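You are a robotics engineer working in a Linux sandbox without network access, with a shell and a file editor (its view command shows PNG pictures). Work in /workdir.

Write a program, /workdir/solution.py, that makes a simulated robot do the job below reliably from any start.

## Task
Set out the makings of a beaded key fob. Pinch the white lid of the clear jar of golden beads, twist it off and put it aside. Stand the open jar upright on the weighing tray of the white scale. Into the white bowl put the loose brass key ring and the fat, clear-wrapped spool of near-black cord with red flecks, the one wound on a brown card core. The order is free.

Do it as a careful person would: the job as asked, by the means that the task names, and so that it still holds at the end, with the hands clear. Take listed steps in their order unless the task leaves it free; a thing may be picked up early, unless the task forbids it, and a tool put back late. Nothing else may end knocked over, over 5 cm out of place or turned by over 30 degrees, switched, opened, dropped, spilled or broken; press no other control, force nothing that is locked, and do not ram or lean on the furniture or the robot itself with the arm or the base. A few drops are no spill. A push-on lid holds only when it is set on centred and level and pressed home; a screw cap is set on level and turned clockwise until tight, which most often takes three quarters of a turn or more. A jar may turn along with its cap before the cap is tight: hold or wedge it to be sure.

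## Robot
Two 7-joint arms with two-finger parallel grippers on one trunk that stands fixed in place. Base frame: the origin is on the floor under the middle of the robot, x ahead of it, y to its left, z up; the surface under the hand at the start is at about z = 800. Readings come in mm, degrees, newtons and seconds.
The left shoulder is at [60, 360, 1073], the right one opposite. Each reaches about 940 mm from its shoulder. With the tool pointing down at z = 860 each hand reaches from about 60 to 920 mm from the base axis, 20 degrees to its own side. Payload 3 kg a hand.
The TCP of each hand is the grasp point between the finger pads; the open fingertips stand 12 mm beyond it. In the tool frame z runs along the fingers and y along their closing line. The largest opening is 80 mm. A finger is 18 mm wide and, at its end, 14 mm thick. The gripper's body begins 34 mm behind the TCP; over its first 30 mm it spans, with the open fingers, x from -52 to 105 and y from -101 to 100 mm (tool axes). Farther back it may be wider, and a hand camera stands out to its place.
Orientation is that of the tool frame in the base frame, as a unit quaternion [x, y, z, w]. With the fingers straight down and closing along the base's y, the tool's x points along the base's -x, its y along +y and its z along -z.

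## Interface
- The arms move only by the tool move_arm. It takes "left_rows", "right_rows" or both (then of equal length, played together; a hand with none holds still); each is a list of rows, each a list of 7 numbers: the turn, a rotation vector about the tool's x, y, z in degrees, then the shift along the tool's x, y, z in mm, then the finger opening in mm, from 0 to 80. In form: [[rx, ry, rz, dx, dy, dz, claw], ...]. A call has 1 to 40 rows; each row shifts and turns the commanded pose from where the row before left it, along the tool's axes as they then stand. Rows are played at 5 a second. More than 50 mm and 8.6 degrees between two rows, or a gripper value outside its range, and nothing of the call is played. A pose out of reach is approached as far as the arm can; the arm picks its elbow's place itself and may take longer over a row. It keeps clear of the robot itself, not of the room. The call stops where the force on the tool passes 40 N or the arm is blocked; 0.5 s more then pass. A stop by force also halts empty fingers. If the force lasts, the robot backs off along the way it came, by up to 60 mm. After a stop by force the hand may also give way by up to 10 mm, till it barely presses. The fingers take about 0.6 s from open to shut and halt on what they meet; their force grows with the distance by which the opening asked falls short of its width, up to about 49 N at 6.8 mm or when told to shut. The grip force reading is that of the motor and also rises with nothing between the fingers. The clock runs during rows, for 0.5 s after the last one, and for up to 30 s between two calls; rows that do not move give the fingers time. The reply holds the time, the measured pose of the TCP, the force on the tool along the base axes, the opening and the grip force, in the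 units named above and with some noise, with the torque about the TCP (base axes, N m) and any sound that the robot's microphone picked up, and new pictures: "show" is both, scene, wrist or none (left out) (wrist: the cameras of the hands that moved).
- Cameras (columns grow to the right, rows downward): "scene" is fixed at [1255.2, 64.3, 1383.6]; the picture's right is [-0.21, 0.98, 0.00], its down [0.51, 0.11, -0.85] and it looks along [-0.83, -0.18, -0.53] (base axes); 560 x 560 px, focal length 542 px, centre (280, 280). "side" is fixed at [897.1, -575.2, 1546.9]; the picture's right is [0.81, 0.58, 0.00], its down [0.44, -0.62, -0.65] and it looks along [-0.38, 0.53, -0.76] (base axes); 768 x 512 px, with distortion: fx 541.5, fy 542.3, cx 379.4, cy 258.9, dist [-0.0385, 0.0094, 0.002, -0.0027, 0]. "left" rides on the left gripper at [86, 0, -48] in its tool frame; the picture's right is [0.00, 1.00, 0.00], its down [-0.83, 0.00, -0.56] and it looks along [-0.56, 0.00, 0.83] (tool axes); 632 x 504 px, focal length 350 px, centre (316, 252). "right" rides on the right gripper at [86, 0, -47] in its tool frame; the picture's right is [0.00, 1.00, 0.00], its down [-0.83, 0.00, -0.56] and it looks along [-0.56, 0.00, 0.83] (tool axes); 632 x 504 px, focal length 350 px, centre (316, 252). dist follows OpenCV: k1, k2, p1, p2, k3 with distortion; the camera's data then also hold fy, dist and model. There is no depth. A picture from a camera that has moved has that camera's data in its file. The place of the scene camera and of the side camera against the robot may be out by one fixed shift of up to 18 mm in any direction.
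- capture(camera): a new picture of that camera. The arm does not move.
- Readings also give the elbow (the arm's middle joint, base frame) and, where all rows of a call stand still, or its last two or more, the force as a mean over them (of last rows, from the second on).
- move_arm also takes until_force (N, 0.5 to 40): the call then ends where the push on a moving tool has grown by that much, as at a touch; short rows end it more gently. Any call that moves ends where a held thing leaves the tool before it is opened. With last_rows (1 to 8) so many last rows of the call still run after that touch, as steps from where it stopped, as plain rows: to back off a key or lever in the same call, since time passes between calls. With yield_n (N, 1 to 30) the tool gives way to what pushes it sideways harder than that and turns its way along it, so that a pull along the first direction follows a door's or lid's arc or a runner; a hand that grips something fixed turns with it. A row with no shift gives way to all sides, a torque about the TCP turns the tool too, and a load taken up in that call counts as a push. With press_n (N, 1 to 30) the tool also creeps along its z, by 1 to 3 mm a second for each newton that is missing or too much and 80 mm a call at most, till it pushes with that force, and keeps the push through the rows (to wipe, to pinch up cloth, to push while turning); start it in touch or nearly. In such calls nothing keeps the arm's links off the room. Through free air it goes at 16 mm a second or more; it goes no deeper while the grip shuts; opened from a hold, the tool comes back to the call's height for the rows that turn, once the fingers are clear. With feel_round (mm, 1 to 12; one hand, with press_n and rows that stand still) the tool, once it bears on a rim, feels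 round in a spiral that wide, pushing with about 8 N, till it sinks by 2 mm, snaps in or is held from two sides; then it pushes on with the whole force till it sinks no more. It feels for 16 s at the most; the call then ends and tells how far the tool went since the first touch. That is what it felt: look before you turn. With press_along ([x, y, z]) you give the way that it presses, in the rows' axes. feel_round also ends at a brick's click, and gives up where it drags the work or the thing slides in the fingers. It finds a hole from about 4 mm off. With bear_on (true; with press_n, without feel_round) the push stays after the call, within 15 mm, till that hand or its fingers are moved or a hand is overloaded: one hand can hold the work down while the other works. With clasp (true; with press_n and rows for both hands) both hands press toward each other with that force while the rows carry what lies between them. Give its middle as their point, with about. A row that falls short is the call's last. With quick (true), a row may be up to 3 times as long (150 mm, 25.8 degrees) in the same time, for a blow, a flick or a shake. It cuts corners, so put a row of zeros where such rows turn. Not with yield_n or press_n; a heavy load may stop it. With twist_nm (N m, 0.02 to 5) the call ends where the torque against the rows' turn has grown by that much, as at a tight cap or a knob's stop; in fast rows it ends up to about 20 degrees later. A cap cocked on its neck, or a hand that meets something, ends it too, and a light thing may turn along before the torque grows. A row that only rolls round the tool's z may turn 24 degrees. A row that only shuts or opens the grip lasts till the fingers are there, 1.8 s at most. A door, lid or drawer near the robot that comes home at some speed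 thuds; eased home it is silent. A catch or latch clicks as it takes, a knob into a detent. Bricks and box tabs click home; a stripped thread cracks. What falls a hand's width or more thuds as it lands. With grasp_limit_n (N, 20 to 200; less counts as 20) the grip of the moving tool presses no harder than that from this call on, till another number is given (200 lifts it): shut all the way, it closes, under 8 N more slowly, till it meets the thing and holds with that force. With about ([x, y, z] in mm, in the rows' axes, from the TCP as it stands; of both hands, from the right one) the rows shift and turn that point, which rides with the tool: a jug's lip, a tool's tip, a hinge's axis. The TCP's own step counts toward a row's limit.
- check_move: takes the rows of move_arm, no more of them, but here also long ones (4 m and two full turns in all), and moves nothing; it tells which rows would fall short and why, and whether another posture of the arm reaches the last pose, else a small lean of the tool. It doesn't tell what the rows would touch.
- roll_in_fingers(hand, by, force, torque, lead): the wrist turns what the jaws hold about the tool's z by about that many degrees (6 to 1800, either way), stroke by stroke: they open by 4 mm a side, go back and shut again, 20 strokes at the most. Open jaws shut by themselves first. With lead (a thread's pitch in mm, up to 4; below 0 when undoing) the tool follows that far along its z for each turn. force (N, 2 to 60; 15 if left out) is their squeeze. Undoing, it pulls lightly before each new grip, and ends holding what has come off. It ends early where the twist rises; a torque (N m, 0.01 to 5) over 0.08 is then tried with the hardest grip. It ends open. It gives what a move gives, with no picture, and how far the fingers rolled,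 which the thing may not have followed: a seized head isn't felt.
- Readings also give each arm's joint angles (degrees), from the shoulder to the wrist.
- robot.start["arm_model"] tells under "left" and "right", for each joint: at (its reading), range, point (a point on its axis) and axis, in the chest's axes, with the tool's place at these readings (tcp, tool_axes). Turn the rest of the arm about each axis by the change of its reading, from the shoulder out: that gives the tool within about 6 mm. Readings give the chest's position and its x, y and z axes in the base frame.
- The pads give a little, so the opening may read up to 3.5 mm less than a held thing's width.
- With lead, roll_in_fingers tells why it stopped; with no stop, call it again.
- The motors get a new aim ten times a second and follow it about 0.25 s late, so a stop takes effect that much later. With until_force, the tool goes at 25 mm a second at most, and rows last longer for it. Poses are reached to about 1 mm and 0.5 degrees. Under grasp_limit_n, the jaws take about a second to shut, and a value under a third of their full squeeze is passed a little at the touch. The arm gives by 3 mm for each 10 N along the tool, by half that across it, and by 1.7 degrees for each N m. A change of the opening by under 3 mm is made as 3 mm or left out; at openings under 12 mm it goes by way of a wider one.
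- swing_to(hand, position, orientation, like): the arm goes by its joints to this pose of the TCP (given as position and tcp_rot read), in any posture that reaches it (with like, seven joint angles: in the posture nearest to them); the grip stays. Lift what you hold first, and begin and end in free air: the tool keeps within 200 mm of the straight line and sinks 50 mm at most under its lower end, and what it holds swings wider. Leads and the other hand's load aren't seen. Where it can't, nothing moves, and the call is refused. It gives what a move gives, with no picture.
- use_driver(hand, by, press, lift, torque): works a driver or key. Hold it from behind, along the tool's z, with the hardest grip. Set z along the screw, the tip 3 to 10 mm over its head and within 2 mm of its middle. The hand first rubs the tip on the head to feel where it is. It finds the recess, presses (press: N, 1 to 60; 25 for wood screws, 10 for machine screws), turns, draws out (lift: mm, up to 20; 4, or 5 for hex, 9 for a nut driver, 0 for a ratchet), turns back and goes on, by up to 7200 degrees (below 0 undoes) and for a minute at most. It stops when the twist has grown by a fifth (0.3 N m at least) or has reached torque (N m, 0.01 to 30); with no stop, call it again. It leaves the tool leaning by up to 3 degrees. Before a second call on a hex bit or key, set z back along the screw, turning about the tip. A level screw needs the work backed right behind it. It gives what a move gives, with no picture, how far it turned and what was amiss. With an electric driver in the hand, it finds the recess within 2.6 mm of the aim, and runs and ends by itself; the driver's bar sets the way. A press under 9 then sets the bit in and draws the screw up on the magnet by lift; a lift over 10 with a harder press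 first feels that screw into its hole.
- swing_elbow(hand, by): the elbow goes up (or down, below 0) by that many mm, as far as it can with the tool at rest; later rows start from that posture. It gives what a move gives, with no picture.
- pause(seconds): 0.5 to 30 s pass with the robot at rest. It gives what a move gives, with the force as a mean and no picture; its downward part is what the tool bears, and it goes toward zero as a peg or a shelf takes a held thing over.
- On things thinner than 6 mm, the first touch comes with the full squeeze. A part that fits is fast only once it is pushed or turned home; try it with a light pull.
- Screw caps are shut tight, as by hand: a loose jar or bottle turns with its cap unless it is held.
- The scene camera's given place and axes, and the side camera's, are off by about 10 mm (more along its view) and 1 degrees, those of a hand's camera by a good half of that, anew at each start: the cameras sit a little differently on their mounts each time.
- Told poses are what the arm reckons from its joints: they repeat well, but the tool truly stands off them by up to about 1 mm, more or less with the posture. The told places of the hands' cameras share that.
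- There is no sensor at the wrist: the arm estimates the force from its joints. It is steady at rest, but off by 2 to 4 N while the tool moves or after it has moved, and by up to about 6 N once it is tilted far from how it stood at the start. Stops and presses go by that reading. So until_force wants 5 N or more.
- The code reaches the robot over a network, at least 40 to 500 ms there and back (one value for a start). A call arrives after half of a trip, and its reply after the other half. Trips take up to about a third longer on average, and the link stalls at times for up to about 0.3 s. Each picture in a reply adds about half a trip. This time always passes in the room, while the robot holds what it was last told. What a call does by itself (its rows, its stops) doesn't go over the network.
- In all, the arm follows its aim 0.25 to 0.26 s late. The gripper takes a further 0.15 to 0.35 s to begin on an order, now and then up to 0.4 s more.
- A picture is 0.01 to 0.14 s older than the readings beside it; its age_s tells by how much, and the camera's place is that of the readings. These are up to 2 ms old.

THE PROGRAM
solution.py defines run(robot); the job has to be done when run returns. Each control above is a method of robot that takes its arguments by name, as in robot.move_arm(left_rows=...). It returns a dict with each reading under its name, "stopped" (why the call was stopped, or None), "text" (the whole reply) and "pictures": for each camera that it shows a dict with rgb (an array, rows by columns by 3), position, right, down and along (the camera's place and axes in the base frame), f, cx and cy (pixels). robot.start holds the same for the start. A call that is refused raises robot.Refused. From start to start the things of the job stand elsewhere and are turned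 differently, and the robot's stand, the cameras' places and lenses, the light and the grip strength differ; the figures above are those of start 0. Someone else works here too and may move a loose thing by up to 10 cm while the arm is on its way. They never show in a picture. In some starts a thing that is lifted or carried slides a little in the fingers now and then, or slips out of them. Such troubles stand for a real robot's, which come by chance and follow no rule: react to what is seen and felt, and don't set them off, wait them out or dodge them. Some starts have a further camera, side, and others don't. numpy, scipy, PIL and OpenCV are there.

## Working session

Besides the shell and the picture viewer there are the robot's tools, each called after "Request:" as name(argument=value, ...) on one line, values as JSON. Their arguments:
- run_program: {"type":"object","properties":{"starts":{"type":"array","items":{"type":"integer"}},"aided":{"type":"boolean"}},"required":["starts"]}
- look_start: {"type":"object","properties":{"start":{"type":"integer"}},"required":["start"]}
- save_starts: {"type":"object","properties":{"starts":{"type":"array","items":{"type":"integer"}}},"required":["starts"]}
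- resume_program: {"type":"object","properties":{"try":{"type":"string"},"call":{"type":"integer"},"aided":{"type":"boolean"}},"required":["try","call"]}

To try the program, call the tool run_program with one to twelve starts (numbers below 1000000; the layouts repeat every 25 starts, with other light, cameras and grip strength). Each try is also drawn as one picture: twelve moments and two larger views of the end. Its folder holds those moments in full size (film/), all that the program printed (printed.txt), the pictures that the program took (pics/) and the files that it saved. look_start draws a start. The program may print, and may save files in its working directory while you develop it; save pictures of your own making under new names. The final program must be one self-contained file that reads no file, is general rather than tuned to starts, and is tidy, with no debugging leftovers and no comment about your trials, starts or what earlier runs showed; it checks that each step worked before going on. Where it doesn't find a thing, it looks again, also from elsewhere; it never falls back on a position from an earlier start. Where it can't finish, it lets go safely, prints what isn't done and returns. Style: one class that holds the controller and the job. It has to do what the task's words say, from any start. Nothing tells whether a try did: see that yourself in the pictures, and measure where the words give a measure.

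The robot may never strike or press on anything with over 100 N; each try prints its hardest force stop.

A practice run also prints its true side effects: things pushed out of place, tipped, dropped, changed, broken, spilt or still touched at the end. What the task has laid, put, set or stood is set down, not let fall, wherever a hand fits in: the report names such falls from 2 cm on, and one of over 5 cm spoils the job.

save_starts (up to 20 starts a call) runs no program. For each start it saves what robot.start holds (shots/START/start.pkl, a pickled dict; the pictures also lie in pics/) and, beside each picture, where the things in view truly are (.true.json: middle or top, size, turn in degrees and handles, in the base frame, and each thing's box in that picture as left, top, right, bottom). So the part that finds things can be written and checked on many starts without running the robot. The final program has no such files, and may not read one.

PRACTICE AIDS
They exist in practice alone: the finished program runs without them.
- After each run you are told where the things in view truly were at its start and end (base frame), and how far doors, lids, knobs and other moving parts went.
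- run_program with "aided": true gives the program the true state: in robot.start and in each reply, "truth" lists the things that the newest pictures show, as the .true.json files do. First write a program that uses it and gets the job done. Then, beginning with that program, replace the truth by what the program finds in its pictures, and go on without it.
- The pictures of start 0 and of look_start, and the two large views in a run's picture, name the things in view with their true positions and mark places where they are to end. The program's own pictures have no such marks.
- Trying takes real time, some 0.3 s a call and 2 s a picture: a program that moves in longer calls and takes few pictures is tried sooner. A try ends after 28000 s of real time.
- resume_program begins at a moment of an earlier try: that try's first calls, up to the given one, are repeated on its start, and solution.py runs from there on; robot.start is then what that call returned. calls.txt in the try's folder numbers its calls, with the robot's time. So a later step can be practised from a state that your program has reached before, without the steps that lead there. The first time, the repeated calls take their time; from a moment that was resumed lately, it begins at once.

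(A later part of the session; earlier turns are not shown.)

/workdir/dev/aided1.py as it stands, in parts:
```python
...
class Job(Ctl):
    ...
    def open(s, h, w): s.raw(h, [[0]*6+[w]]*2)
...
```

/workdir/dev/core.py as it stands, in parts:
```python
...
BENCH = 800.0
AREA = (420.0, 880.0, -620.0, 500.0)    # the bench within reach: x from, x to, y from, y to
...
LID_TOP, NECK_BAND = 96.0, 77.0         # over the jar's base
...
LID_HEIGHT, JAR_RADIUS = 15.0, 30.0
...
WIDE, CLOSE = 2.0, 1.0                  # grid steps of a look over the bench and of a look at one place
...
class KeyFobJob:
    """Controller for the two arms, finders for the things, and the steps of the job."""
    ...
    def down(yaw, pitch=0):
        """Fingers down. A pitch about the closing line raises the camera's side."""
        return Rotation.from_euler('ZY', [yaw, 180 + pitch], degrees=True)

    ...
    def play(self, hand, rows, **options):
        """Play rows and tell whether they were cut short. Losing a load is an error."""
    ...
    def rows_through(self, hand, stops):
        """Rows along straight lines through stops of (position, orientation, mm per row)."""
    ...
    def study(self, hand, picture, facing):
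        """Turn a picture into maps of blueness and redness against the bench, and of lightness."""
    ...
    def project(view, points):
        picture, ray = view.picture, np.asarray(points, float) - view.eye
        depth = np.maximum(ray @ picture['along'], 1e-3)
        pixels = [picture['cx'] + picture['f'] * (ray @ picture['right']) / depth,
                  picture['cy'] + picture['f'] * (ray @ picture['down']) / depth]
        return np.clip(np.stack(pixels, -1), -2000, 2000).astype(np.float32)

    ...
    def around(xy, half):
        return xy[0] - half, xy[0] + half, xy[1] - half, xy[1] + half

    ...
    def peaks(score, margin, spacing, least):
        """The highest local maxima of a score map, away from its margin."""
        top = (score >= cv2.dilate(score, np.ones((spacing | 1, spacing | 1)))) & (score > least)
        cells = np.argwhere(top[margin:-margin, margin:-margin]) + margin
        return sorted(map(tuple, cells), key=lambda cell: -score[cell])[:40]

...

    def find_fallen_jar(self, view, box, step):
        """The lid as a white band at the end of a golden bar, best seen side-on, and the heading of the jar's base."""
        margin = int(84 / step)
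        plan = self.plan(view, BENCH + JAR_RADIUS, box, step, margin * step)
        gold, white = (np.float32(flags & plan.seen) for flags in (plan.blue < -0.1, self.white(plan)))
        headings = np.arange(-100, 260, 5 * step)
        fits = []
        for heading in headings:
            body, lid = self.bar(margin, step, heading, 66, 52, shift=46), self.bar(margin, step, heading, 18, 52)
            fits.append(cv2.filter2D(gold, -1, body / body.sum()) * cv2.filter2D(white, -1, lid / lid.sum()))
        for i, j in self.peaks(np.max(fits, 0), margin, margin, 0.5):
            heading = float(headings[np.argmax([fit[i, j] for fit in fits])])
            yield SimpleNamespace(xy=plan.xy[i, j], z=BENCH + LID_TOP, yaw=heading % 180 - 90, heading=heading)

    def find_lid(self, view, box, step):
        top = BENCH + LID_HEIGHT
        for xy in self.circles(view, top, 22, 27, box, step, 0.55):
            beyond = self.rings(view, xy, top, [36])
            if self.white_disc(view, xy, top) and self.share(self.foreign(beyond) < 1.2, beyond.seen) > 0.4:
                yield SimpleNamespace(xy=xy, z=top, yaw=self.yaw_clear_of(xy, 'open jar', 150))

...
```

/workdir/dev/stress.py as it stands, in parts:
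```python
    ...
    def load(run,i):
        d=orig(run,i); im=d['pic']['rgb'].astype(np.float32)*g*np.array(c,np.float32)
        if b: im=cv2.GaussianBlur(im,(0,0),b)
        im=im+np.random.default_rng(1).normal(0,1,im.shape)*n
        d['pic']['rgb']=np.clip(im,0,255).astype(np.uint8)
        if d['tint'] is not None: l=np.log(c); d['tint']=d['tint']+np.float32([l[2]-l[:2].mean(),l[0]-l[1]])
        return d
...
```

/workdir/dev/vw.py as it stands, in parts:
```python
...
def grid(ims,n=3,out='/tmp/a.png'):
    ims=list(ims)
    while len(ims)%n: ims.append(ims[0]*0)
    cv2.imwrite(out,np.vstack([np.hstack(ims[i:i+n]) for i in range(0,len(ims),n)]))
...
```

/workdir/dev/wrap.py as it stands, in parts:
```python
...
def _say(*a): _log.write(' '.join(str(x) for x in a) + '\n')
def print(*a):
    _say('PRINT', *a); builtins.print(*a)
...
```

View /tmp/a.png

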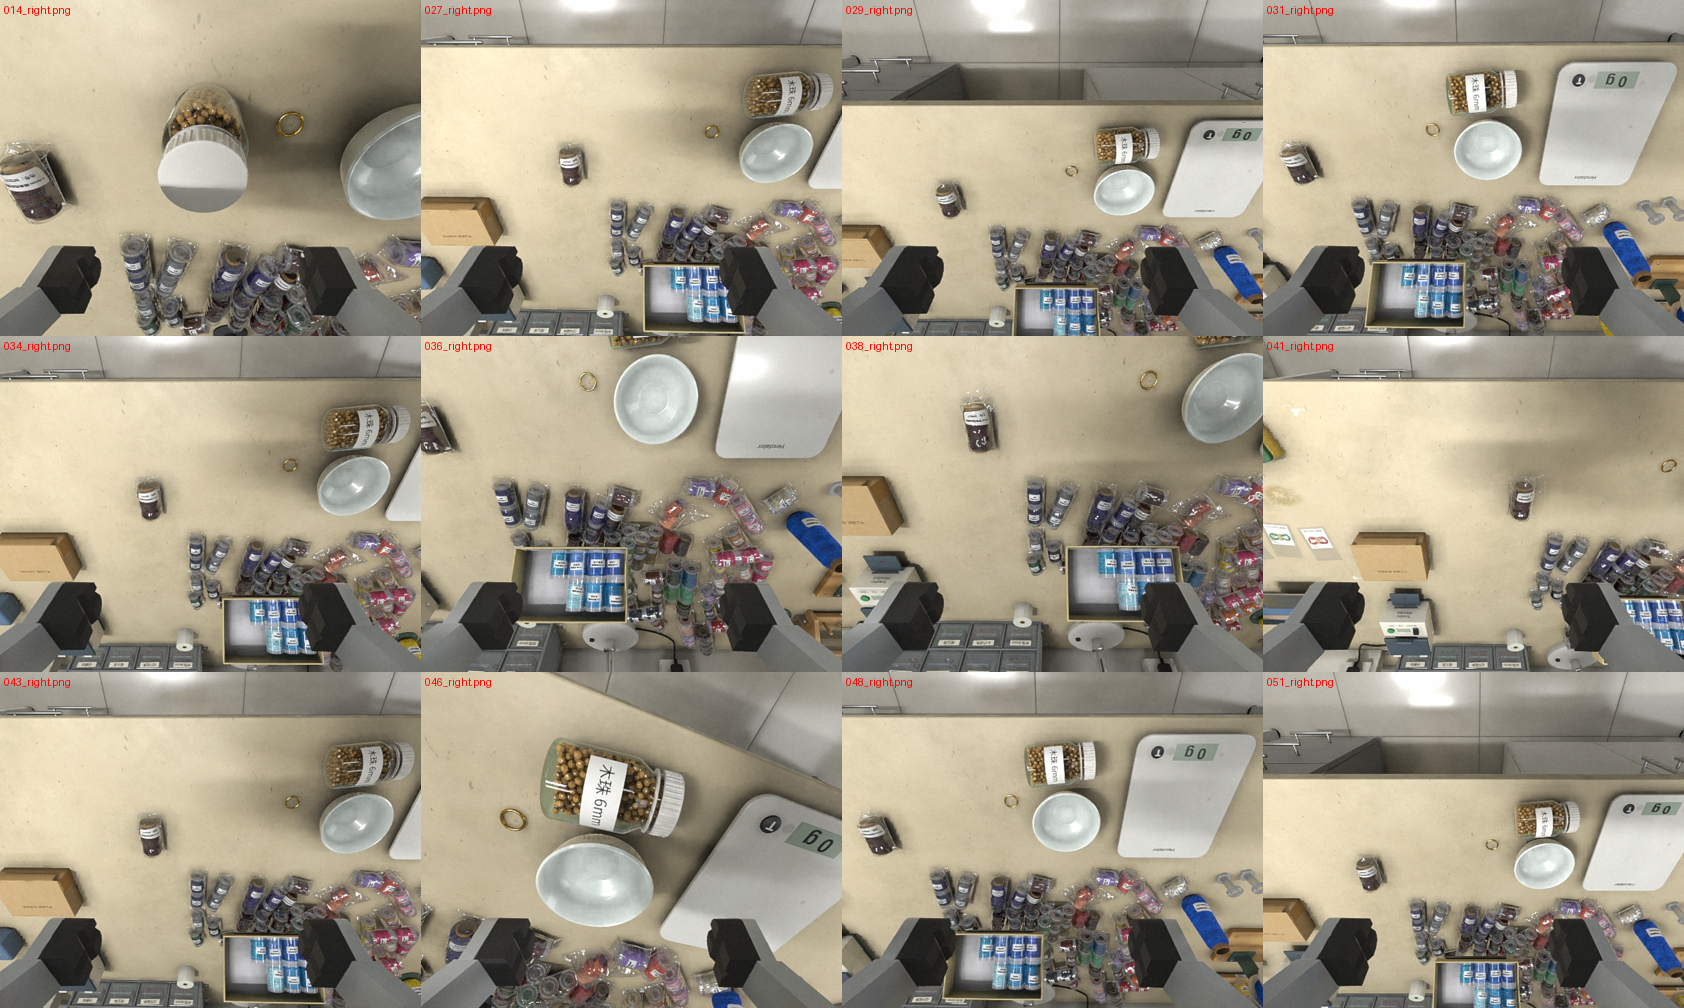

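View /workdir/runs/036_start154/film/01_24s.png

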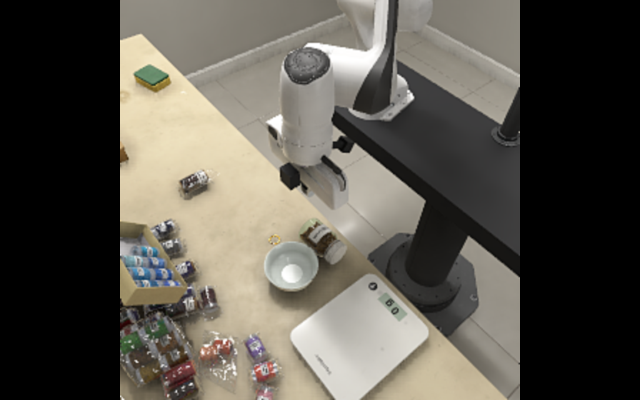

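```bash
cd /workdir; cat runs/036_start154/pics/046_right.json; echo; ls -d runs/*102*; ls dev; cat dev/vw.py; cat dev/wrap.py; cat dev/extra.py
```

```text
{"position": [461.8, -23.5, 1001.9], "right": [-0.336, 0.9418, 0.0011], "down": [0.7763, 0.2762, 0.5666], "along": [0.5333, 0.1913, -0.824], "f": 349.5, "cx": 316.0, "cy": 252.0, "age_s": 0.039}
runs/028_start102
runs/030_start102
runs/031_start102
runs/035_start102
aided1.py
base.py
build.sh
c1.py
c2.py
c3.py
c4.py
c5.py
c6.py
core.py
core_v15.py
core_v17.py
core_v28.py
data.py
e1.py
e10.py
e2.py
e2b.py
e3.py
e5.py
e6.py
e7.py
e8.py
e9.py
ev.py
extra.py
f1.py
f2.py
ft.py
mont.py
rule.py
sheet.py
stress.py
t1.py
t2.py
t3.py
t4.py
t5.py
t6.py
tab.py
vis.py
vw.py
wrap.py
x1.py
x2.py
import pickle,glob,sys,cv2,numpy as np,os
from types import SimpleNamespace as NS
from scipy.spatial.transform import Rotation as Rot
import core
def load(run,n):
    f=glob.glob(f'/workdir/runs/{run}/view_{int(n):03d}.pkl')[0]
    d=pickle.load(open(f,'rb')); d['pic']['rgb']=cv2.imdecode(d['pic']['rgb'],1); d['name']=f.split('/')[-2]+' #'+str(n); return d
def job(d,mod=core):
    J=mod.KeyFobJob(NS(start={})); J.seen=dict(d['seen'])
    if d['offset'] is not None: J.offset[d['cam']]=d['offset']
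    if d['tint'] is not None: J.tint[d['cam']]=d['tint']
    v=J.study(d['cam'],d['pic'],Rot.from_matrix(d['pose'][1])); J.look=lambda h:v
    return J,v
def allviews(pat):
    for f in sorted(glob.glob(f'/workdir/runs/{pat}/view_*.pkl')): yield load(f.split('/')[-2],f[-7:-4])
def grid(ims,n=3,out='/tmp/a.png'):
    ims=list(ims)
    while len(ims)%n: ims.append(ims[0]*0)
    cv2.imwrite(out,np.vstack([np.hstack(ims[i:i+n]) for i in range(0,len(ims),n)]))
if __name__=='__main__':
    ims=[]
    for a in sys.argv[1:]:
        run,ns=a.split(':')
        for n in ns.split(','):
            d=load(run,n); im=d['pic']['rgb'][...,::-1].copy(); cv2.putText(im,d['name'],(4,16),0,0.5,(0,255,255),1); ims.append(im)
    grid(ims)


# ---- development wrapper (logging only)
import pickle, builtins, time, traceback
_log = open('log.txt', 'a', buffering=1)
def _say(*a): _log.write(' '.join(str(x) for x in a) + '\n')
def print(*a):
    _say('PRINT', *a); builtins.print(*a)
class _Proxy:
    def __init__(s, robot): s.r = robot; s.start = robot.start; s.Refused = robot.Refused; s.n = 0; s.calls = 0; s.job = None
    def move_arm(s, **k):
        rep = s.r.move_arm(**k); s.calls += 1
        h = 'left' if 'left_rows' in k else 'right'
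        e = (Rotation.from_quat(rep[h + '_tcp_rot']) * Rotation.from_quat([0, 1, 0, 0])).as_euler('xyz', degrees=True)
        who = [f.name for f in traceback.extract_stack()[:-2]][-3:]
        _say('#%d %.1f' % (s.calls, rep['t']), h[0], '.'.join(who), len(k[h + '_rows']), rep[h + '_position'], np.round(e).astype(int).tolist(), 'F', rep[h + '_wrist_force'], 'o', rep[h + '_opening'], rep[h + '_grip_force'], (rep['stopped'] or '')[:90])
        return rep
    def capture(s, camera):
        rep = s.r.capture(camera=camera); s.calls += 1; s.n += 1
        p, R = s.job.pose(camera)
        pic = dict(rep['pictures'][camera]); pic['rgb'] = cv2.imencode('.png', pic['rgb'])[1]
        pickle.dump(dict(pic=pic, cam=camera, pose=(p, R.as_matrix()), offset=s.job.offset.get(camera), tint=s.job.tint.get(camera), seen=dict(s.job.seen), load=s.job.load[camera] and s.job.load[camera].name, truth=rep.get('truth')), open('view_%03d.pkl' % s.calls, 'wb'))
        _say('#%d look' % s.calls, camera[0])
        return rep
def _traced(name):
    f = getattr(KeyFobJob, name)
    def g(self, *a, **k):
        out = f(self, *a, **k)
        show = {q: (np.round(v, 2).tolist() if not isinstance(v, bool) else v) for q, v in vars(out).items()} if isinstance(out, SimpleNamespace) else out
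        _say('     ', name, [x for x in a if isinstance(x, str)], '->', show, np.round(self.offset.get(a[0], 0), 1) if name == 'calibrate' else '')
        return out
    setattr(KeyFobJob, name, g)
for _n in ('spot', 'calibrate', 'free_place', 'bowl_contents'): _traced(_n)
def run(robot):
    np.set_printoptions(suppress=True, precision=3)
    proxy = _Proxy(robot); job = proxy.job = KeyFobJob(proxy)
    globals().get('_main', KeyFobJob.run)(job)

def _main(J):
    J.offset['right'] = np.array([-6.2, -2.9])
    KeyFobJob.run(J)
```

```bash
cd /workdir/dev; export OMP_NUM_THREADS=1 OPENBLAS_NUM_THREADS=1; cp core.py core_v36.py
cat > fj.py <<'E'
import json,glob,sys,cv2,numpy as np
from types import SimpleNamespace as NS
from scipy.spatial.transform import Rotation as Rot
import core, vw
from core import *
def picview(J,f):
    p=json.load(open(f[:-4]+'.json')); p={k:(np.array(v,float) if isinstance(v,list) else v) for k,v in p.items()}
    p['rgb']=cv2.imread(f)[...,::-1].copy()
    return J.study('right',p,Rot.from_quat([0,1,0,0]))
def scores(self,view,box,step,mode):
    margin=int(84/step)
    plan=self.plan(view,BENCH+JAR_RADIUS,box,step,margin*step)
    gold,white=(np.float32(flags&plan.seen) for flags in (plan.blue<-0.1,self.white(plan)))
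    headings=np.arange(-100,260,5*step); fits=[]
    f=lambda l,k: np.maximum(cv2.filter2D(l,-1,k/k.sum()),0)
    for h in headings:
        bar=lambda *a,**k:self.bar(margin,step,h,*a,**k)
        if mode==0: fits.append(f(gold,bar(66,52,shift=46))*f(white,bar(18,52)))
        if mode==1: fits.append(f(gold,bar(66,52,shift=46)&~bar(28,52,shift=46))*f(white,bar(18,52)))
        if mode==2: fits.append(np.sqrt(f(gold,bar(16,52,shift=24))*f(gold,bar(18,52,shift=70)))*f(white,bar(18,52)))
    S=np.max(fits,0)
    return [(np.round(plan.xy[c]).tolist(),float(headings[np.argmax([x[c] for x in fits])]),round(float(S[c]),2)) for c in self.peaks(S,margin,margin,0.2)][:3],plan,gold,white
if __name__=='__main__':
    J=core.KeyFobJob(NS(start={})); picview(J,'../runs/036_start154/pics/007_right.png')
    ims=[]
    for n in (27,29,31,46,48):
        v=picview(J,f'../runs/036_start154/pics/{n:03d}_right.png')
        box,step=(J.around([538,30],30),CLOSE) if n==46 else (AREA,WIDE)
        for m in range(3):
            s,plan,gold,white=scores(J,v,box,step,m); print(n,m,s)
        plan=J.plan(v,830,J.around([538,0],100),0.5)
        u=J.project(v,np.dstack([plan.xy,np.full(plan.xy.shape[:2],830.)]))
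        im=cv2.remap(v.picture['rgb'][...,::-1].copy(),u[...,0].copy(),u[...,1].copy(),1)
        m=np.dstack([J.white(plan)*255,(plan.blue<-0.1)*200,(plan.blue<-0.1)*255]).astype(np.uint8)
        if n in (29,31,46): ims+= [im,m]
    vw.grid(ims,2 if False else 6)
E
python3 fj.py; grep -n "fallen" ../runs/03[015]_start102/log.txt | head -30
```

```text
27 0 [([538.0, 2.0], -90.0, 0.63), ([598.0, -14.0], 200.0, 0.51), ([462.0, -36.0], 0.0, 0.38)]
27 1 [([534.0, 42.0], -90.0, 0.55), ([598.0, -2.0], 210.0, 0.43), ([454.0, -54.0], 10.0, 0.43)]
27 2 [([530.0, 44.0], -80.0, 0.53)]
29 0 [([544.0, -6.0], -100.0, 0.46), ([450.0, -32.0], 0.0, 0.23)]
29 1 [([530.0, 36.0], -80.0, 0.74), ([448.0, -44.0], 10.0, 0.37), ([606.0, 6.0], 220.0, 0.33)]
29 2 [([528.0, 36.0], -80.0, 0.74)]
31 0 [([532.0, 30.0], -90.0, 0.43), ([592.0, -16.0], 210.0, 0.28), ([768.0, 80.0], -40.0, 0.22)]
31 1 [([532.0, 30.0], -90.0, 0.74), ([538.0, -20.0], -90.0, 0.5), ([452.0, -56.0], 20.0, 0.25)]
31 2 [([528.0, 30.0], -80.0, 0.74)]
46 0 [([530.0, 29.0], -85.0, 0.42)]
46 1 [([531.0, 28.0], -85.0, 0.67)]
46 2 [([531.0, 28.0], -85.0, 0.7)]
48 0 [([532.0, 30.0], -90.0, 0.43), ([794.0, 86.0], -60.0, 0.22), ([462.0, -28.0], 0.0, 0.22)]
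48 1 [([532.0, 30.0], -90.0, 0.74), ([538.0, -20.0], -90.0, 0.5), ([452.0, -56.0], 20.0, 0.25)]
48 2 [([528.0, 30.0], -80.0, 0.73)]
../runs/030_start102/log.txt:22:      spot ['right', 'fallen jar'] -> {'xy': [780.0, -256.0], 'z': 896.0, 'yaw': -70.0, 'heading': 200.0, 'fit': 0.8299999833106995} 
../runs/030_start102/log.txt:25:      spot ['right', 'fallen jar'] -> {'xy': [771.0, -260.0], 'z': 896.0, 'yaw': -70.0, 'heading': 200.0, 'fit': 0.8399999737739563} 
../runs/031_start102/log.txt:22:      spot ['right', 'fallen jar'] -> {'xy': [780.0, -256.0], 'z': 896.0, 'yaw': -70.0, 'heading': 200.0, 'fit': 0.8199999928474426} 
../runs/031_start102/log.txt:25:      spot ['right', 'fallen jar'] -> {'xy': [771.0, -260.0], 'z': 896.0, 'yaw': -70.0, 'heading': 200.0, 'fit': 0.8299999833106995} 
../runs/031_start102/log.txt:30:PRINT Trouble: the fallen jar slipped out of the fingers.
../runs/031_start102/log.txt:57:      spot ['right', 'fallen jar'] -> {'xy': [782.0, -254.0], 'z': 896.0, 'yaw': -70.0, 'heading': 200.0, 'fit': 0.8899999856948853} 
../runs/031_start102/log.txt:60:      spot ['right', 'fallen jar'] -> {'xy': [775.0, -258.0], 'z': 896.0, 'yaw': -70.0, 'heading': 200.0, 'fit': 0.8299999833106995} 
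../runs/031_start102/log.txt:90:      spot ['right', 'fallen jar'] -> {'xy': [628.0, -150.0], 'z': 896.0, 'yaw': 10.0, 'heading': -80.0, 'fit': 0.8799999952316284} 
../runs/031_start102/log.txt:93:      spot ['right', 'fallen jar'] -> {'xy': [630.0, -145.0], 'z': 896.0, 'yaw': 10.0, 'heading': -80.0, 'fit': 0.8199999928474426} 
../runs/035_start102/log.txt:24:      spot ['right', 'fallen jar'] -> {'xy': [780.0, -256.0], 'z': 896.0, 'yaw': -70.0, 'heading': 200.0} 
../runs/035_start102/log.txt:27:      spot ['right', 'fallen jar'] -> {'xy': [771.0, -260.0], 'z': 896.0, 'yaw': -70.0, 'heading': 200.0} 
../runs/035_start102/log.txt:57:      spot ['right', 'fallen jar'] -> {'xy': [628.0, -150.0], 'z': 896.0, 'yaw': 10.0, 'heading': -80.0} 
../runs/035_start102/log.txt:60:      spot ['right', 'fallen jar'] -> {'xy': [630.0, -145.0], 'z': 896.0, 'yaw': 10.0, 'heading': -80.0} 
../runs/035_start102/log.txt:65:PRINT Trouble: the fallen jar slipped out of the fingers.
../runs/035_start102/log.txt:92:      spot ['right', 'fallen jar'] -> {'xy': [630.0, -138.0], 'z': 896.0, 'yaw': 10.0, 'heading': -80.0} 
../runs/035_start102/log.txt:95:      spot ['right', 'fallen jar'] -> {'xy': [631.0, -134.0], 'z': 896.0, 'yaw': 10.0, 'heading': -80.0} 
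```

View /tmp/a.png

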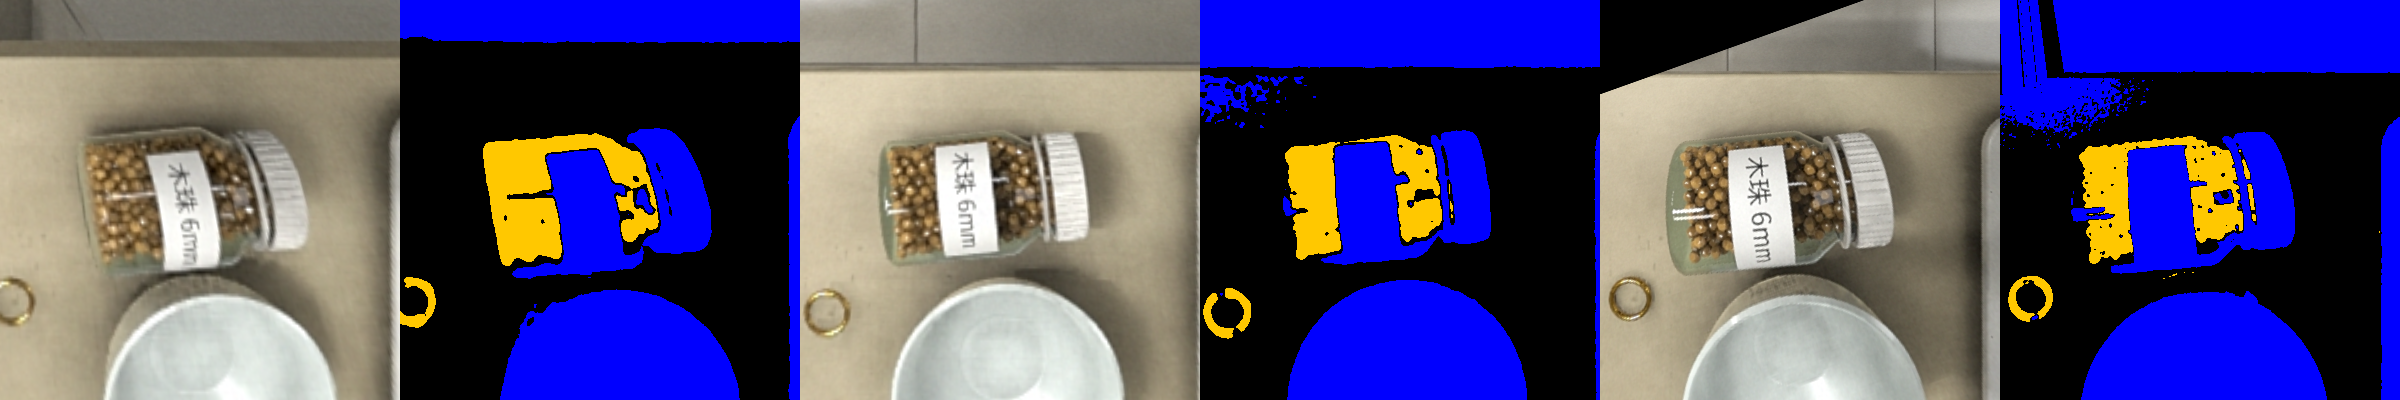

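```bash
cd /workdir/dev; export OMP_NUM_THREADS=1 OPENBLAS_NUM_THREADS=1
cat > fj2.py <<'E'
from fj import *
import random
from multiprocessing import Pool
def one(f):
    d=vw.load(f.split('/')[-2],f[-7:-4])
    if d['cam']!='right': return None
    J,v=vw.job(d); p=d['pose'][0]
    box,step=(AREA,WIDE) if p[2]>1050 else (J.around(p[:2],30),CLOSE)
    s=scores(J,v,box,step,2)[0]
    return d['name'],step,s[:2]
fs=sorted(glob.glob('../runs/03[15]_start102/view_*.pkl'))
with Pool(4) as P:
    for r in P.map(one,fs):
        if r and r[2] and r[2][0][2]>0.35: print(r)
    fs=sorted(glob.glob('../runs/034_*/view_*.pkl')); random.seed(0); random.shuffle(fs)
    R=[r for r in P.map(one,fs[:200]) if r and r[2]]
    R.sort(key=lambda r:-r[2][0][2]); print('no fallen jar:',len(R))
    for r in R[:12]: print(r)
E
nproc; time python3 fj2.py
```

```text
1
('031_start102 #002', 2.0, [([780.0, -256.0], 200.0, 0.8)])
('031_start102 #004', 2.0, [([772.0, -248.0], 210.0, 0.87)])
('031_start102 #006', 2.0, [([782.0, -258.0], 200.0, 0.79)])
('031_start102 #008', 2.0, [([776.0, -256.0], 200.0, 0.85)])
('031_start102 #010', 2.0, [([774.0, -254.0], 200.0, 0.88)])
('031_start102 #012', 2.0, [([736.0, -314.0], 120.0, 0.5), ([744.0, -230.0], 240.0, 0.29)])
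('031_start102 #014', 2.0, [([780.0, -256.0], 200.0, 0.78), ([732.0, -322.0], 100.0, 0.35)])
('031_start102 #016', 1.0, [([771.0, -260.0], 200.0, 0.85)])
('031_start102 #026', 2.0, [([782.0, -256.0], 200.0, 0.84), ([732.0, -322.0], 100.0, 0.35)])
('031_start102 #028', 2.0, [([780.0, -254.0], 200.0, 0.86)])
('031_start102 #030', 2.0, [([784.0, -258.0], 200.0, 0.8)])
('031_start102 #033', 2.0, [([782.0, -256.0], 200.0, 0.86)])
('031_start102 #035', 2.0, [([780.0, -252.0], 200.0, 0.87)])
('031_start102 #037', 2.0, [([738.0, -316.0], 120.0, 0.52), ([760.0, -246.0], 210.0, 0.22)])
('031_start102 #039', 2.0, [([782.0, -256.0], 200.0, 0.86)])
('031_start102 #041', 1.0, [([776.0, -258.0], 200.0, 0.86)])
('031_start102 #051', 2.0, [([628.0, -146.0], -80.0, 0.89)])
('031_start102 #053', 2.0, [([628.0, -150.0], -80.0, 0.85)])
('031_start102 #055', 2.0, [([630.0, -148.0], -80.0, 0.79)])
('031_start102 #057', 2.0, [([632.0, -148.0], -80.0, 0.85)])
('031_start102 #059', 2.0, [([632.0, -148.0], -80.0, 0.89)])
('031_start102 #061', 2.0, [([632.0, -148.0], -90.0, 0.89)])
('031_start102 #063', 2.0, [([628.0, -146.0], -80.0, 0.88)])
('031_start102 #065', 1.0, [([629.0, -145.0], -80.0, 0.81)])
('031_start102 #076', 2.0, [([720.0, -54.0], 210.0, 0.73)])
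('035_start102 #004', 2.0, [([780.0, -256.0], 200.0, 0.79)])
('035_start102 #006', 2.0, [([772.0, -248.0], 210.0, 0.85)])
('035_start102 #008', 2.0, [([782.0, -258.0], 200.0, 0.78)])
('035_start102 #010', 2.0, [([778.0, -256.0], 200.0, 0.86)])
('035_start102 #012', 2.0, [([774.0, -254.0], 200.0, 0.87)])
('035_start102 #014', 2.0, [([736.0, -314.0], 120.0, 0.49), ([740.0, -230.0], 240.0, 0.27)])
('035_start102 #016', 2.0, [([780.0, -258.0], 200.0, 0.8)])
('035_start102 #018', 1.0, [([772.0, -261.0], 200.0, 0.85)])
('035_start102 #028', 2.0, [([628.0, -150.0], -80.0, 0.87)])
('035_start102 #030', 2.0, [([630.0, -148.0], -80.0, 0.81)])
('035_start102 #032', 2.0, [([630.0, -148.0], -80.0, 0.78)])
('035_start102 #034', 2.0, [([632.0, -148.0], -80.0, 0.87), ([598.0, -244.0], 60.0, 0.22)])
('035_start102 #036', 2.0, [([632.0, -148.0], -80.0, 0.84)])
('035_start102 #038', 2.0, [([626.0, -150.0], -80.0, 0.88)])
('035_start102 #040', 2.0, [([628.0, -150.0], -80.0, 0.89)])
('035_start102 #042', 1.0, [([630.0, -145.0], -80.0, 0.81)])
('035_start102 #052', 2.0, [([630.0, -136.0], -80.0, 0.87)])
('035_start102 #054', 2.0, [([632.0, -138.0], -80.0, 0.87)])
('035_start102 #057', 2.0, [([630.0, -136.0], -80.0, 0.8)])
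('035_start102 #059', 2.0, [([632.0, -136.0], -80.0, 0.83)])
('035_start102 #061', 2.0, [([634.0, -138.0], -80.0, 0.92)])
('035_start102 #063', 2.0, [([624.0, -138.0], -80.0, 0.89)])
('035_start102 #065', 2.0, [([630.0, -136.0], -80.0, 0.88)])
('035_start102 #067', 1.0, [([632.0, -133.0], -80.0, 0.79)])
('035_start102 #079', 2.0, [([720.0, -56.0], 210.0, 0.72)])
('035_start102 #081', 1.0, [([706.0, -62.0], 200.0, 0.36)])
no fallen jar: 25
('034_start138 #098', 2.0, [([606.0, 150.0], 60.0, 0.85), ([676.0, 182.0], 130.0, 0.76)])
('034_start139 #082', 2.0, [([652.0, 164.0], 50.0, 0.83), ([732.0, 190.0], 120.0, 0.79)])
('034_start142 #006', 2.0, [([732.0, -56.0], 210.0, 0.81)])
('034_start133 #006', 2.0, [([732.0, -84.0], 210.0, 0.81)])
('034_start136 #006', 2.0, [([748.0, -196.0], 190.0, 0.63)])
('034_start142 #072', 2.0, [([610.0, 212.0], 70.0, 0.57), ([670.0, 254.0], 130.0, 0.44)])
('034_start139 #006', 2.0, [([628.0, -450.0], 120.0, 0.56)])
('034_start141 #043', 2.0, [([672.0, -70.0], 240.0, 0.54)])
('034_start141 #066', 2.0, [([710.0, 132.0], 60.0, 0.41), ([714.0, 130.0], 60.0, 0.41)])
('034_start133 #030', 1.0, [([611.0, -136.0], 145.0, 0.35)])
('034_start137 #045', 2.0, [([638.0, -66.0], 170.0, 0.34)])
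('034_start138 #042', 2.0, [([598.0, -120.0], 240.0, 0.33)])
real	1m40.436s
user	3m12.785s
sys	0m1.646s
```

```bash
cd /workdir/dev; python3 - <<'E'
s=open('core.py').read()
old=s[s.index('    def find_fallen_jar'):s.index('    def find_lid')]
new='''    def find_fallen_jar(self, view, box, step):
        """The lid, best seen side-on, and the heading of the jar's base: a white band, then gold round the label."""
        margin = int(84 / step)
        plan = self.plan(view, BENCH + JAR_RADIUS, box, step, margin * step)
        gold, white = (np.float32(flags & plan.seen) for flags in (plan.blue < -0.1, self.white(plan)))

        def cover(layer, heading, shift):
            band = self.bar(margin, step, heading, 18, 52, shift)
            return np.maximum(cv2.filter2D(layer, -1, band / band.sum()), 0)

        headings = np.arange(-100, 260, 5 * step)
        fits = [cover(white, way, 0) * np.sqrt(cover(gold, way, 24) * cover(gold, way, 70)) for way in headings]
        for i, j in self.peaks(np.max(fits, 0), margin, margin, 0.45):
            heading = float(headings[np.argmax([fit[i, j] for fit in fits])])
            yield SimpleNamespace(xy=plan.xy[i, j], z=BENCH + LID_TOP, yaw=heading % 180 - 90, heading=heading)

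'''
open('core.py','w').write(s.replace(old,new))
E
cd /workdir; cat dev/build.sh; sh dev/build.sh; tail -3 solution.py
```

```text
cat /workdir/dev/core.py /workdir/dev/wrap.py $1 > /workdir/solution.py
    np.set_printoptions(suppress=True, precision=3)
    proxy = _Proxy(robot); job = proxy.job = KeyFobJob(proxy)
    globals().get('_main', KeyFobJob.run)(job)
```

Request:
resume_program(try="036_start154", call=20)

```text
start 154: the program ran to its end; ended at 287 s after 201 calls; force stops 0; side effects: bead jar tipped; picture: runs/037_start154/film.png
truly, at the start (base frame, mm): bead jar middle [604.0, -166.0, 846.0], turned 13.0 degrees; wrapped red and teal spool middle [661.0, -331.0, 818.0], turned -90.0 degrees; bead bowl top [631.0, 4.0, 807.0], turned 37.0 degrees; brass key ring middle [610.0, -90.0, 802.0], turned -53.0 degrees; bench scale pan top [628.0, 190.0, 818.0], turned -90.0 degrees; bead jar lid middle [604.0, -166.0, 889.0], turned 13.0 degrees; bench scale tare button middle [524.0, 135.0, 819.0], slid to -0.0 (shut 0.0, open 2.0); bench scale middle [610.0, 190.0, 809.0], turned -90.0 degrees; navy twin pack middle [812.0, -260.0, 814.0], turned -93.0 degrees; bead bowl middle [631.0, 4.0, 823.0], turned 37.0 degrees; jade blue cord spool middle [853.0, -141.0, 922.0], turned -90.0 degrees; slate twin pack middle [820.0, -214.0, 814.0], turned -110.0 degrees; whale-fall blue cord spool middle [853.0, -111.0, 922.0], turned -90.0 degrees; kraft sample tray middle [870.0, -120.0, 944.0], turned -90.0 degrees; moonlight blue cord spool middle [882.0, -112.0, 956.0], turned -90.0 degrees; prussian blue cord spool middle [853.0, -82.0, 922.0], turned -90.0 degrees
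truly, at the end (base frame, mm): bead jar middle [533.0, 4.0, 830.0], turned 5.0 degrees; wrapped red and teal spool middle [661.0, -331.0, 818.0], turned -90.0 degrees; bead bowl top [645.0, 2.0, 807.0], turned 41.0 degrees; brass key ring middle [610.0, -90.0, 802.0], turned -53.0 degrees; bench scale pan top [628.0, 190.0, 818.0], turned -90.0 degrees; order card middle [570.0, 620.0, 800.0], turned -94.0 degrees
truly, parts that move: bench scale tare button slides from 0 (shut) to 2 (open) mm: -0 at the start, -0 to -0 on the way, -0 at the end; mailing box lid turns from 0 (shut) to 115 (open) degrees: -0 at the start, -0 to -0 on the way, -0 at the end
Trouble: the fallen jar slipped out of the fingers.
Trouble: the hand met something beside the fallen jar.
Trouble: the hand met something beside the fallen jar.
Trouble: the hand met something beside the fallen jar.
Trouble: the hand met something beside the fallen jar.
Trouble: the hand met something beside the fallen jar.
Trouble: the hand met something beside the fallen jar.
Trouble: the hand met something beside the fallen jar.
Not done: the lid twisted off and put aside
Not done: the open jar on the scale
Not done: the key ring in the bowl
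Not done: the spool in the bowl
```

```bash
cd /workdir; grep -v "closed jar'\] -> None" runs/037_start154/log.txt | grep -v "look r" | cut -c1-210 | sed -n 1,75p
```

```text
#1 30.0 l clear_hands.release.fingers 2 [439.3, 459.7, 1129.7] [0, 0, 0] F [-0.6, 0.0, -0.7] o 80.0 0.0 
#2 31.0 r clear_hands.release.fingers 2 [439.7, -480.6, 1129.9] [0, 0, 0] F [-0.5, 0.7, 0.0] o 79.4 0.1 
#3 32.7 r map_bench.travel.move 6 [519.9, -229.1, 1129.1] [0, 0, 0] F [0.6, -1.4, -0.1] o 79.4 0.1 
#5 34.5 r search.travel.move 5 [518.7, -19.6, 1130.4] [0, 0, 0] F [0.3, 0.1, -0.1] o 79.4 0.1 
#7 37.2 r search.travel.move 10 [520.1, -430.5, 1127.2] [0, 0, 0] F [0.7, 0.5, 0.6] o 79.4 0.1 
#9 39.9 r search.travel.move 6 [650.3, -230.2, 1129.6] [0, 0, 0] F [0.0, 0.8, 0.2] o 79.4 0.1 
#11 42.4 r search.travel.move 5 [650.0, -30.7, 1130.0] [0, 0, 0] F [-0.9, 1.1, -0.3] o 79.4 0.1 
#13 44.5 r search.travel.move 6 [429.9, -129.9, 1129.6] [0, 0, 0] F [0.9, 0.4, 0.7] o 79.4 0.0 
      free_place [] -> [ 558. -170.] 
#15 46.6 r search.travel.move 3 [519.2, -228.9, 1129.8] [0, 0, 0] F [-0.4, -0.2, 0.6] o 79.4 0.0 
      spot ['right', 'fallen jar'] -> {'xy': [528.0, 42.0], 'z': 896.0, 'yaw': 10.0, 'heading': -80.0} 
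#17 50.5 r sight.travel.move 8 [530.2, 41.9, 957.1] [0, 0, 10] F [0.0, 0.4, 0.1] o 69.4 0.1 
      spot ['right', 'fallen jar'] -> {'xy': [530.0, 22.0], 'z': 896.0, 'yaw': 5.0, 'heading': -85.0} 
#19 52.3 r sight.travel.move 1 [530.0, 21.3, 955.7] [0, 0, 5] F [0.3, -0.3, 0.8] o 69.4 0.1 
      spot ['right', 'fallen jar'] -> {'xy': [529.0, 24.0], 'z': 896.0, 'yaw': 5.0, 'heading': -85.0} 
#21 56.4 r stand_jar_up.lower.move 12 [529.2, 24.8, 955.7] [0, -20, -85] F [-0.2, 0.9, 0.1] o 69.4 0.1 
#22 62.4 r put_lid_aside.stand_jar_up.lower 27 [529.4, 22.8, 831.2] [0, -20, -85] F [1.1, 0.9, 1.8] o 69.4 0.1 
#23 64.2 r stand_jar_up.grip.fingers 2 [529.4, 22.8, 831.6] [0, -20, -85] F [0.8, 0.4, 1.9] o 49.6 39.7 
#24 65.4 r stand_jar_up.rise.move 3 [530.0, 23.0, 887.5] [0, -20, -85] F [-1.0, 0.6, 0.2] o 50.9 0.0 
#25 66.0 r put_lid_aside.stand_jar_up.move 8 [531.1, 16.2, 887.5] [0, -20, -85] F [1.3, 1.4, 1.3] o 25.0 0.2 stopped in row 1 (right hand): the held thing left the tool; the commanded pose is now the
PRINT Trouble: the fallen jar slipped out of the fingers.
#26 66.9 l clear_hands.release.fingers 2 [439.4, 459.8, 1129.7] [0, 0, 0] F [-1.9, 0.2, -1.1] o 80.0 0.1 
#27 68.3 r clear_hands.release.fingers 2 [531.0, 16.1, 887.4] [0, -20, -85] F [0.2, 1.2, 1.5] o 19.8 0.0 
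#28 69.3 r clear_hands.rise.move 2 [530.9, 16.4, 959.7] [0, -20, -85] F [-1.0, 1.1, -0.9] o 19.8 0.1 
#29 73.0 r park.travel.move 12 [439.3, -479.1, 1130.5] [0, 0, 0] F [-1.3, 0.6, 0.1] o 79.4 0.0 
#30 75.6 r map_bench.travel.move 6 [519.2, -231.1, 1130.4] [0, 0, 0] F [-1.7, 1.7, 0.2] o 79.4 0.1 
#32 78.1 r search.travel.move 5 [519.8, -20.2, 1129.6] [0, 0, 0] F [-0.4, 1.0, 0.5] o 79.4 0.0 
#34 80.8 r search.travel.move 10 [519.9, -430.3, 1130.9] [0, 0, 0] F [-1.1, 0.9, 0.7] o 79.4 0.0 
#36 83.5 r search.travel.move 6 [649.8, -229.7, 1128.7] [0, 0, 0] F [0.5, 0.7, 1.4] o 79.4 0.1 
#38 85.3 r search.travel.move 5 [649.2, -30.6, 1130.2] [0, 0, 0] F [0.3, 1.0, 0.5] o 79.4 0.1 
#40 88.0 r search.travel.move 6 [431.7, -128.8, 1130.2] [0, 0, 0] F [0.7, -0.2, 0.1] o 79.4 0.1 
      free_place [] -> [ 558. -170.] 
#42 90.3 r search.travel.move 4 [520.1, -20.5, 1129.7] [0, 0, 0] F [-1.0, -0.2, 1.4] o 79.4 0.0 
      spot ['right', 'fallen jar'] -> {'xy': [528.0, 44.0], 'z': 896.0, 'yaw': 0.0, 'heading': -90.0} 
#44 92.9 r sight.travel.move 5 [527.8, 44.5, 956.1] [0, 0, 20] F [0.4, 0.9, 1.3] o 69.4 0.1 
      spot ['right', 'fallen jar'] -> {'xy': [529.0, 38.0], 'z': 896.0, 'yaw': 5.0, 'heading': -85.0} 
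#46 96.4 r stand_jar_up.lower.move 14 [528.6, 38.8, 956.7] [-5, -12, -40] F [0.2, 1.9, 1.7] o 69.4 0.0 
#47 97.2 r stand_jar_up.lower.move 6 [529.4, 38.0, 956.6] [-5, -12, -41] F [-0.6, 0.0, 1.4] o 69.4 0.1 
#48 98.1 r stand_jar_up.lower.move 6 [529.1, 36.7, 957.4] [-5, -12, -41] F [-0.4, 0.1, 1.5] o 69.4 0.0 
#49 98.8 r put_lid_aside.stand_jar_up.lower 27 [528.9, 35.6, 956.3] [-5, -12, -41] F [-0.6, 0.2, 1.5] o 69.4 0.1 
PRINT Trouble: the hand met something beside the fallen jar.
#50 99.8 l clear_hands.release.fingers 2 [439.4, 459.8, 1129.6] [0, 0, 0] F [-0.3, -1.5, -1.5] o 80.0 0.1 
#51 101.2 r clear_hands.release.fingers 2 [528.9, 35.7, 956.1] [-4, -12, -41] F [-1.3, 1.3, 0.7] o 79.4 0.0 
#52 101.9 r clear_hands.rise.move 1 [529.0, 35.4, 960.8] [-4, -12, -41] F [0.2, 1.1, -0.4] o 79.4 0.0 
#53 105.1 r park.travel.move 13 [440.3, -479.2, 1129.9] [0, 0, 0] F [-0.7, 1.0, 1.3] o 79.4 0.0 
#54 106.9 r map_bench.travel.move 6 [521.1, -231.0, 1128.3] [0, 0, 0] F [-0.6, 0.3, 0.7] o 79.4 0.0 
#56 108.6 r search.travel.move 5 [518.2, -19.8, 1129.2] [0, 0, 0] F [-0.2, -0.5, 1.0] o 79.4 0.0 
#58 112.1 r search.travel.move 10 [522.4, -428.9, 1128.8] [0, 0, 0] F [-1.4, 1.1, 0.6] o 79.4 0.0 
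#60 114.2 r search.travel.move 6 [649.9, -229.1, 1130.2] [0, 0, 0] F [-0.5, 1.0, 1.9] o 79.4 0.1 
#62 116.0 r search.travel.move 5 [649.6, -31.9, 1130.7] [0, 0, 0] F [-0.4, -0.2, -0.4] o 79.4 0.0 
#64 118.1 r search.travel.move 6 [430.3, -129.5, 1129.1] [0, 0, 0] F [-0.5, 1.1, 1.3] o 79.4 0.2 
      free_place [] -> [ 558. -170.] 
#66 120.4 r search.travel.move 4 [520.6, -20.8, 1129.7] [0, 0, 0] F [-0.1, 0.4, 0.4] o 79.4 0.1 
      spot ['right', 'fallen jar'] -> {'xy': [528.0, 44.0], 'z': 896.0, 'yaw': 0.0, 'heading': -90.0} 
#68 123.0 r sight.travel.move 5 [527.6, 43.8, 955.7] [0, 0, -20] F [0.0, 0.2, 0.9] o 69.4 0.1 
      spot ['right', 'fallen jar'] -> {'xy': [528.0, 35.0], 'z': 896.0, 'yaw': 0.0, 'heading': -90.0} 
#70 125.5 r stand_jar_up.lower.move 10 [528.4, 38.2, 957.2] [-3, -7, -46] F [-0.8, -0.2, -0.3] o 69.4 0.1 
#71 126.2 r stand_jar_up.lower.move 6 [527.9, 36.7, 957.4] [-3, -7, -46] F [-1.2, 0.6, -0.6] o 69.4 0.1 
#72 127.0 r stand_jar_up.lower.move 6 [527.9, 36.0, 957.8] [-3, -7, -46] F [0.3, -0.3, 0.2] o 69.4 0.1 
#73 127.8 r put_lid_aside.stand_jar_up.lower 27 [528.3, 34.7, 956.7] [-3, -7, -46] F [-0.3, 0.3, -0.2] o 69.4 0.0 
PRINT Trouble: the hand met something beside the fallen jar.
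#74 128.7 l clear_hands.release.fingers 2 [439.5, 459.7, 1129.8] [0, 0, 0] F [-0.5, 0.0, -2.2] o 80.0 0.1 
#75 130.1 r clear_hands.release.fingers 2 [528.2, 34.8, 956.8] [-3, -7, -47] F [-0.4, 1.0, 0.9] o 79.4 0.0 
#76 130.9 r clear_hands.rise.move 1 [528.3, 34.4, 960.0] [-3, -7, -47] F [-0.6, -0.9, 0.3] o 79.4 0.1 
#77 134.0 r park.travel.move 13 [442.1, -480.1, 1128.3] [0, 0, 0] F [-0.8, -0.1, 0.2] o 79.4 0.0 
#78 135.8 r map_bench.travel.move 6 [521.3, -230.5, 1129.7] [0, 0, 0] F [-0.3, -0.8, 0.9] o 79.4 0.1 
#80 137.7 r search.travel.move 5 [520.0, -19.4, 1131.4] [0, 0, 0] F [0.1, 0.1, 1.2] o 79.4 0.0 
#82 141.2 r search.travel.move 10 [519.8, -429.6, 1127.6] [0, 0, 0] F [-0.1, 1.1, 0.1] o 79.4 0.0 
#84 143.9 r search.travel.move 6 [650.6, -231.5, 1129.5] [0, 0, 0] F [-1.4, 2.1, -0.1] o 79.4 0.1 
#86 146.4 r search.travel.move 5 [649.1, -30.7, 1131.0] [0, 0, 0] F [-1.2, 0.2, 0.8] o 79.4 0.1 
#88 148.4 r search.travel.move 6 [431.1, -131.9, 1129.7] [0, 0, 0] F [-0.1, 0.5, 1.7] o 79.4 0.0 
      free_place [] -> [ 558. -170.] 
#90 150.8 r search.travel.move 4 [519.1, -19.5, 1130.3] [0, 0, 0] F [0.4, -0.5, -0.2] o 79.4 0.0 
      spot ['right', 'fallen jar'] -> {'xy': [528.0, 44.0], 'z': 896.0, 'yaw': 0.0, 'heading': -90.0} 
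#92 153.5 r sight.travel.move 5 [527.2, 44.9, 954.9] [0, 0, 0] F [-0.2, -0.3, 1.3] o 69.4 0.0 
```

View /workdir/runs/037_start154/film.png

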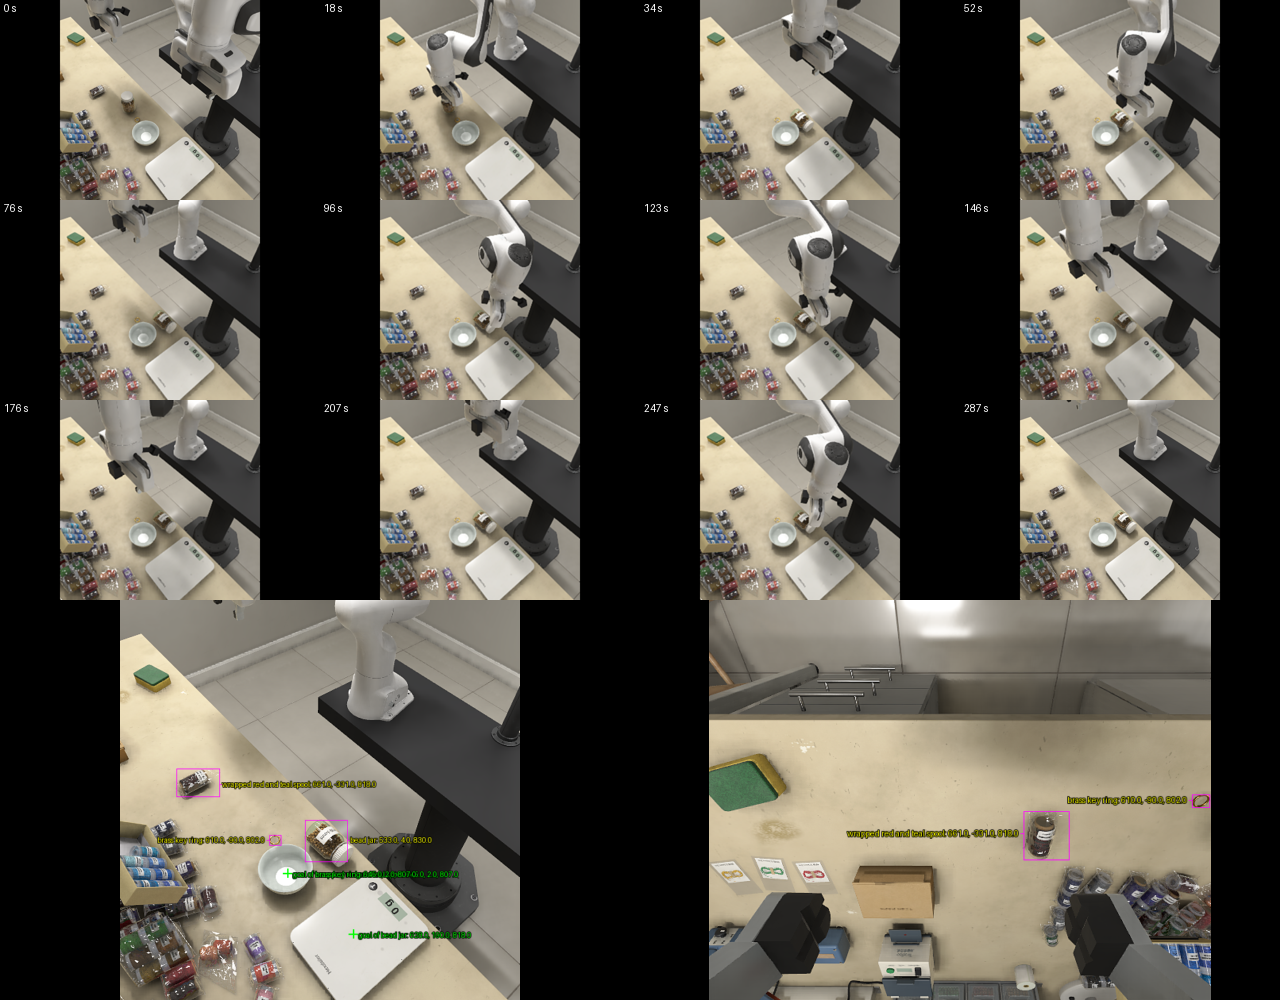

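```bash
cd /workdir; cat > dev/x3.py <<'E'

def _main(J):
    r = J.robot.r
    _say(r.start['text'])
    _say([(j['range'], j['at']) for j in r.start['arm_model']['right']['joints']] if isinstance(r.start['arm_model']['right'], dict) and 'joints' in r.start['arm_model']['right'] else r.start['arm_model']['right'])
    J.claw['right'] = 70.0
    goal, facing = np.array([529, 38, 956.]), J.down(-85, -20)
    rows = [[*map(float, q), 70.0] for q in J.rows_through('right', [(goal, facing, 45)])]
    _say(r.check_move(right_rows=rows)['text'])
    J.play('right', J.rows_through('right', [(goal, facing, 45)]))
    _say(J.now['text'])
E
sh dev/build.sh /workdir/dev/x3.py; sed -n 60,68p runs/037_start154/calls.txt
```

```text
60 88.0 s move_arm
61 88.0 s capture
62 90.3 s move_arm
63 90.4 s capture
64 92.9 s move_arm
65 93.0 s capture
66 96.4 s move_arm
67 97.2 s move_arm
68 98.1 s move_arm
```

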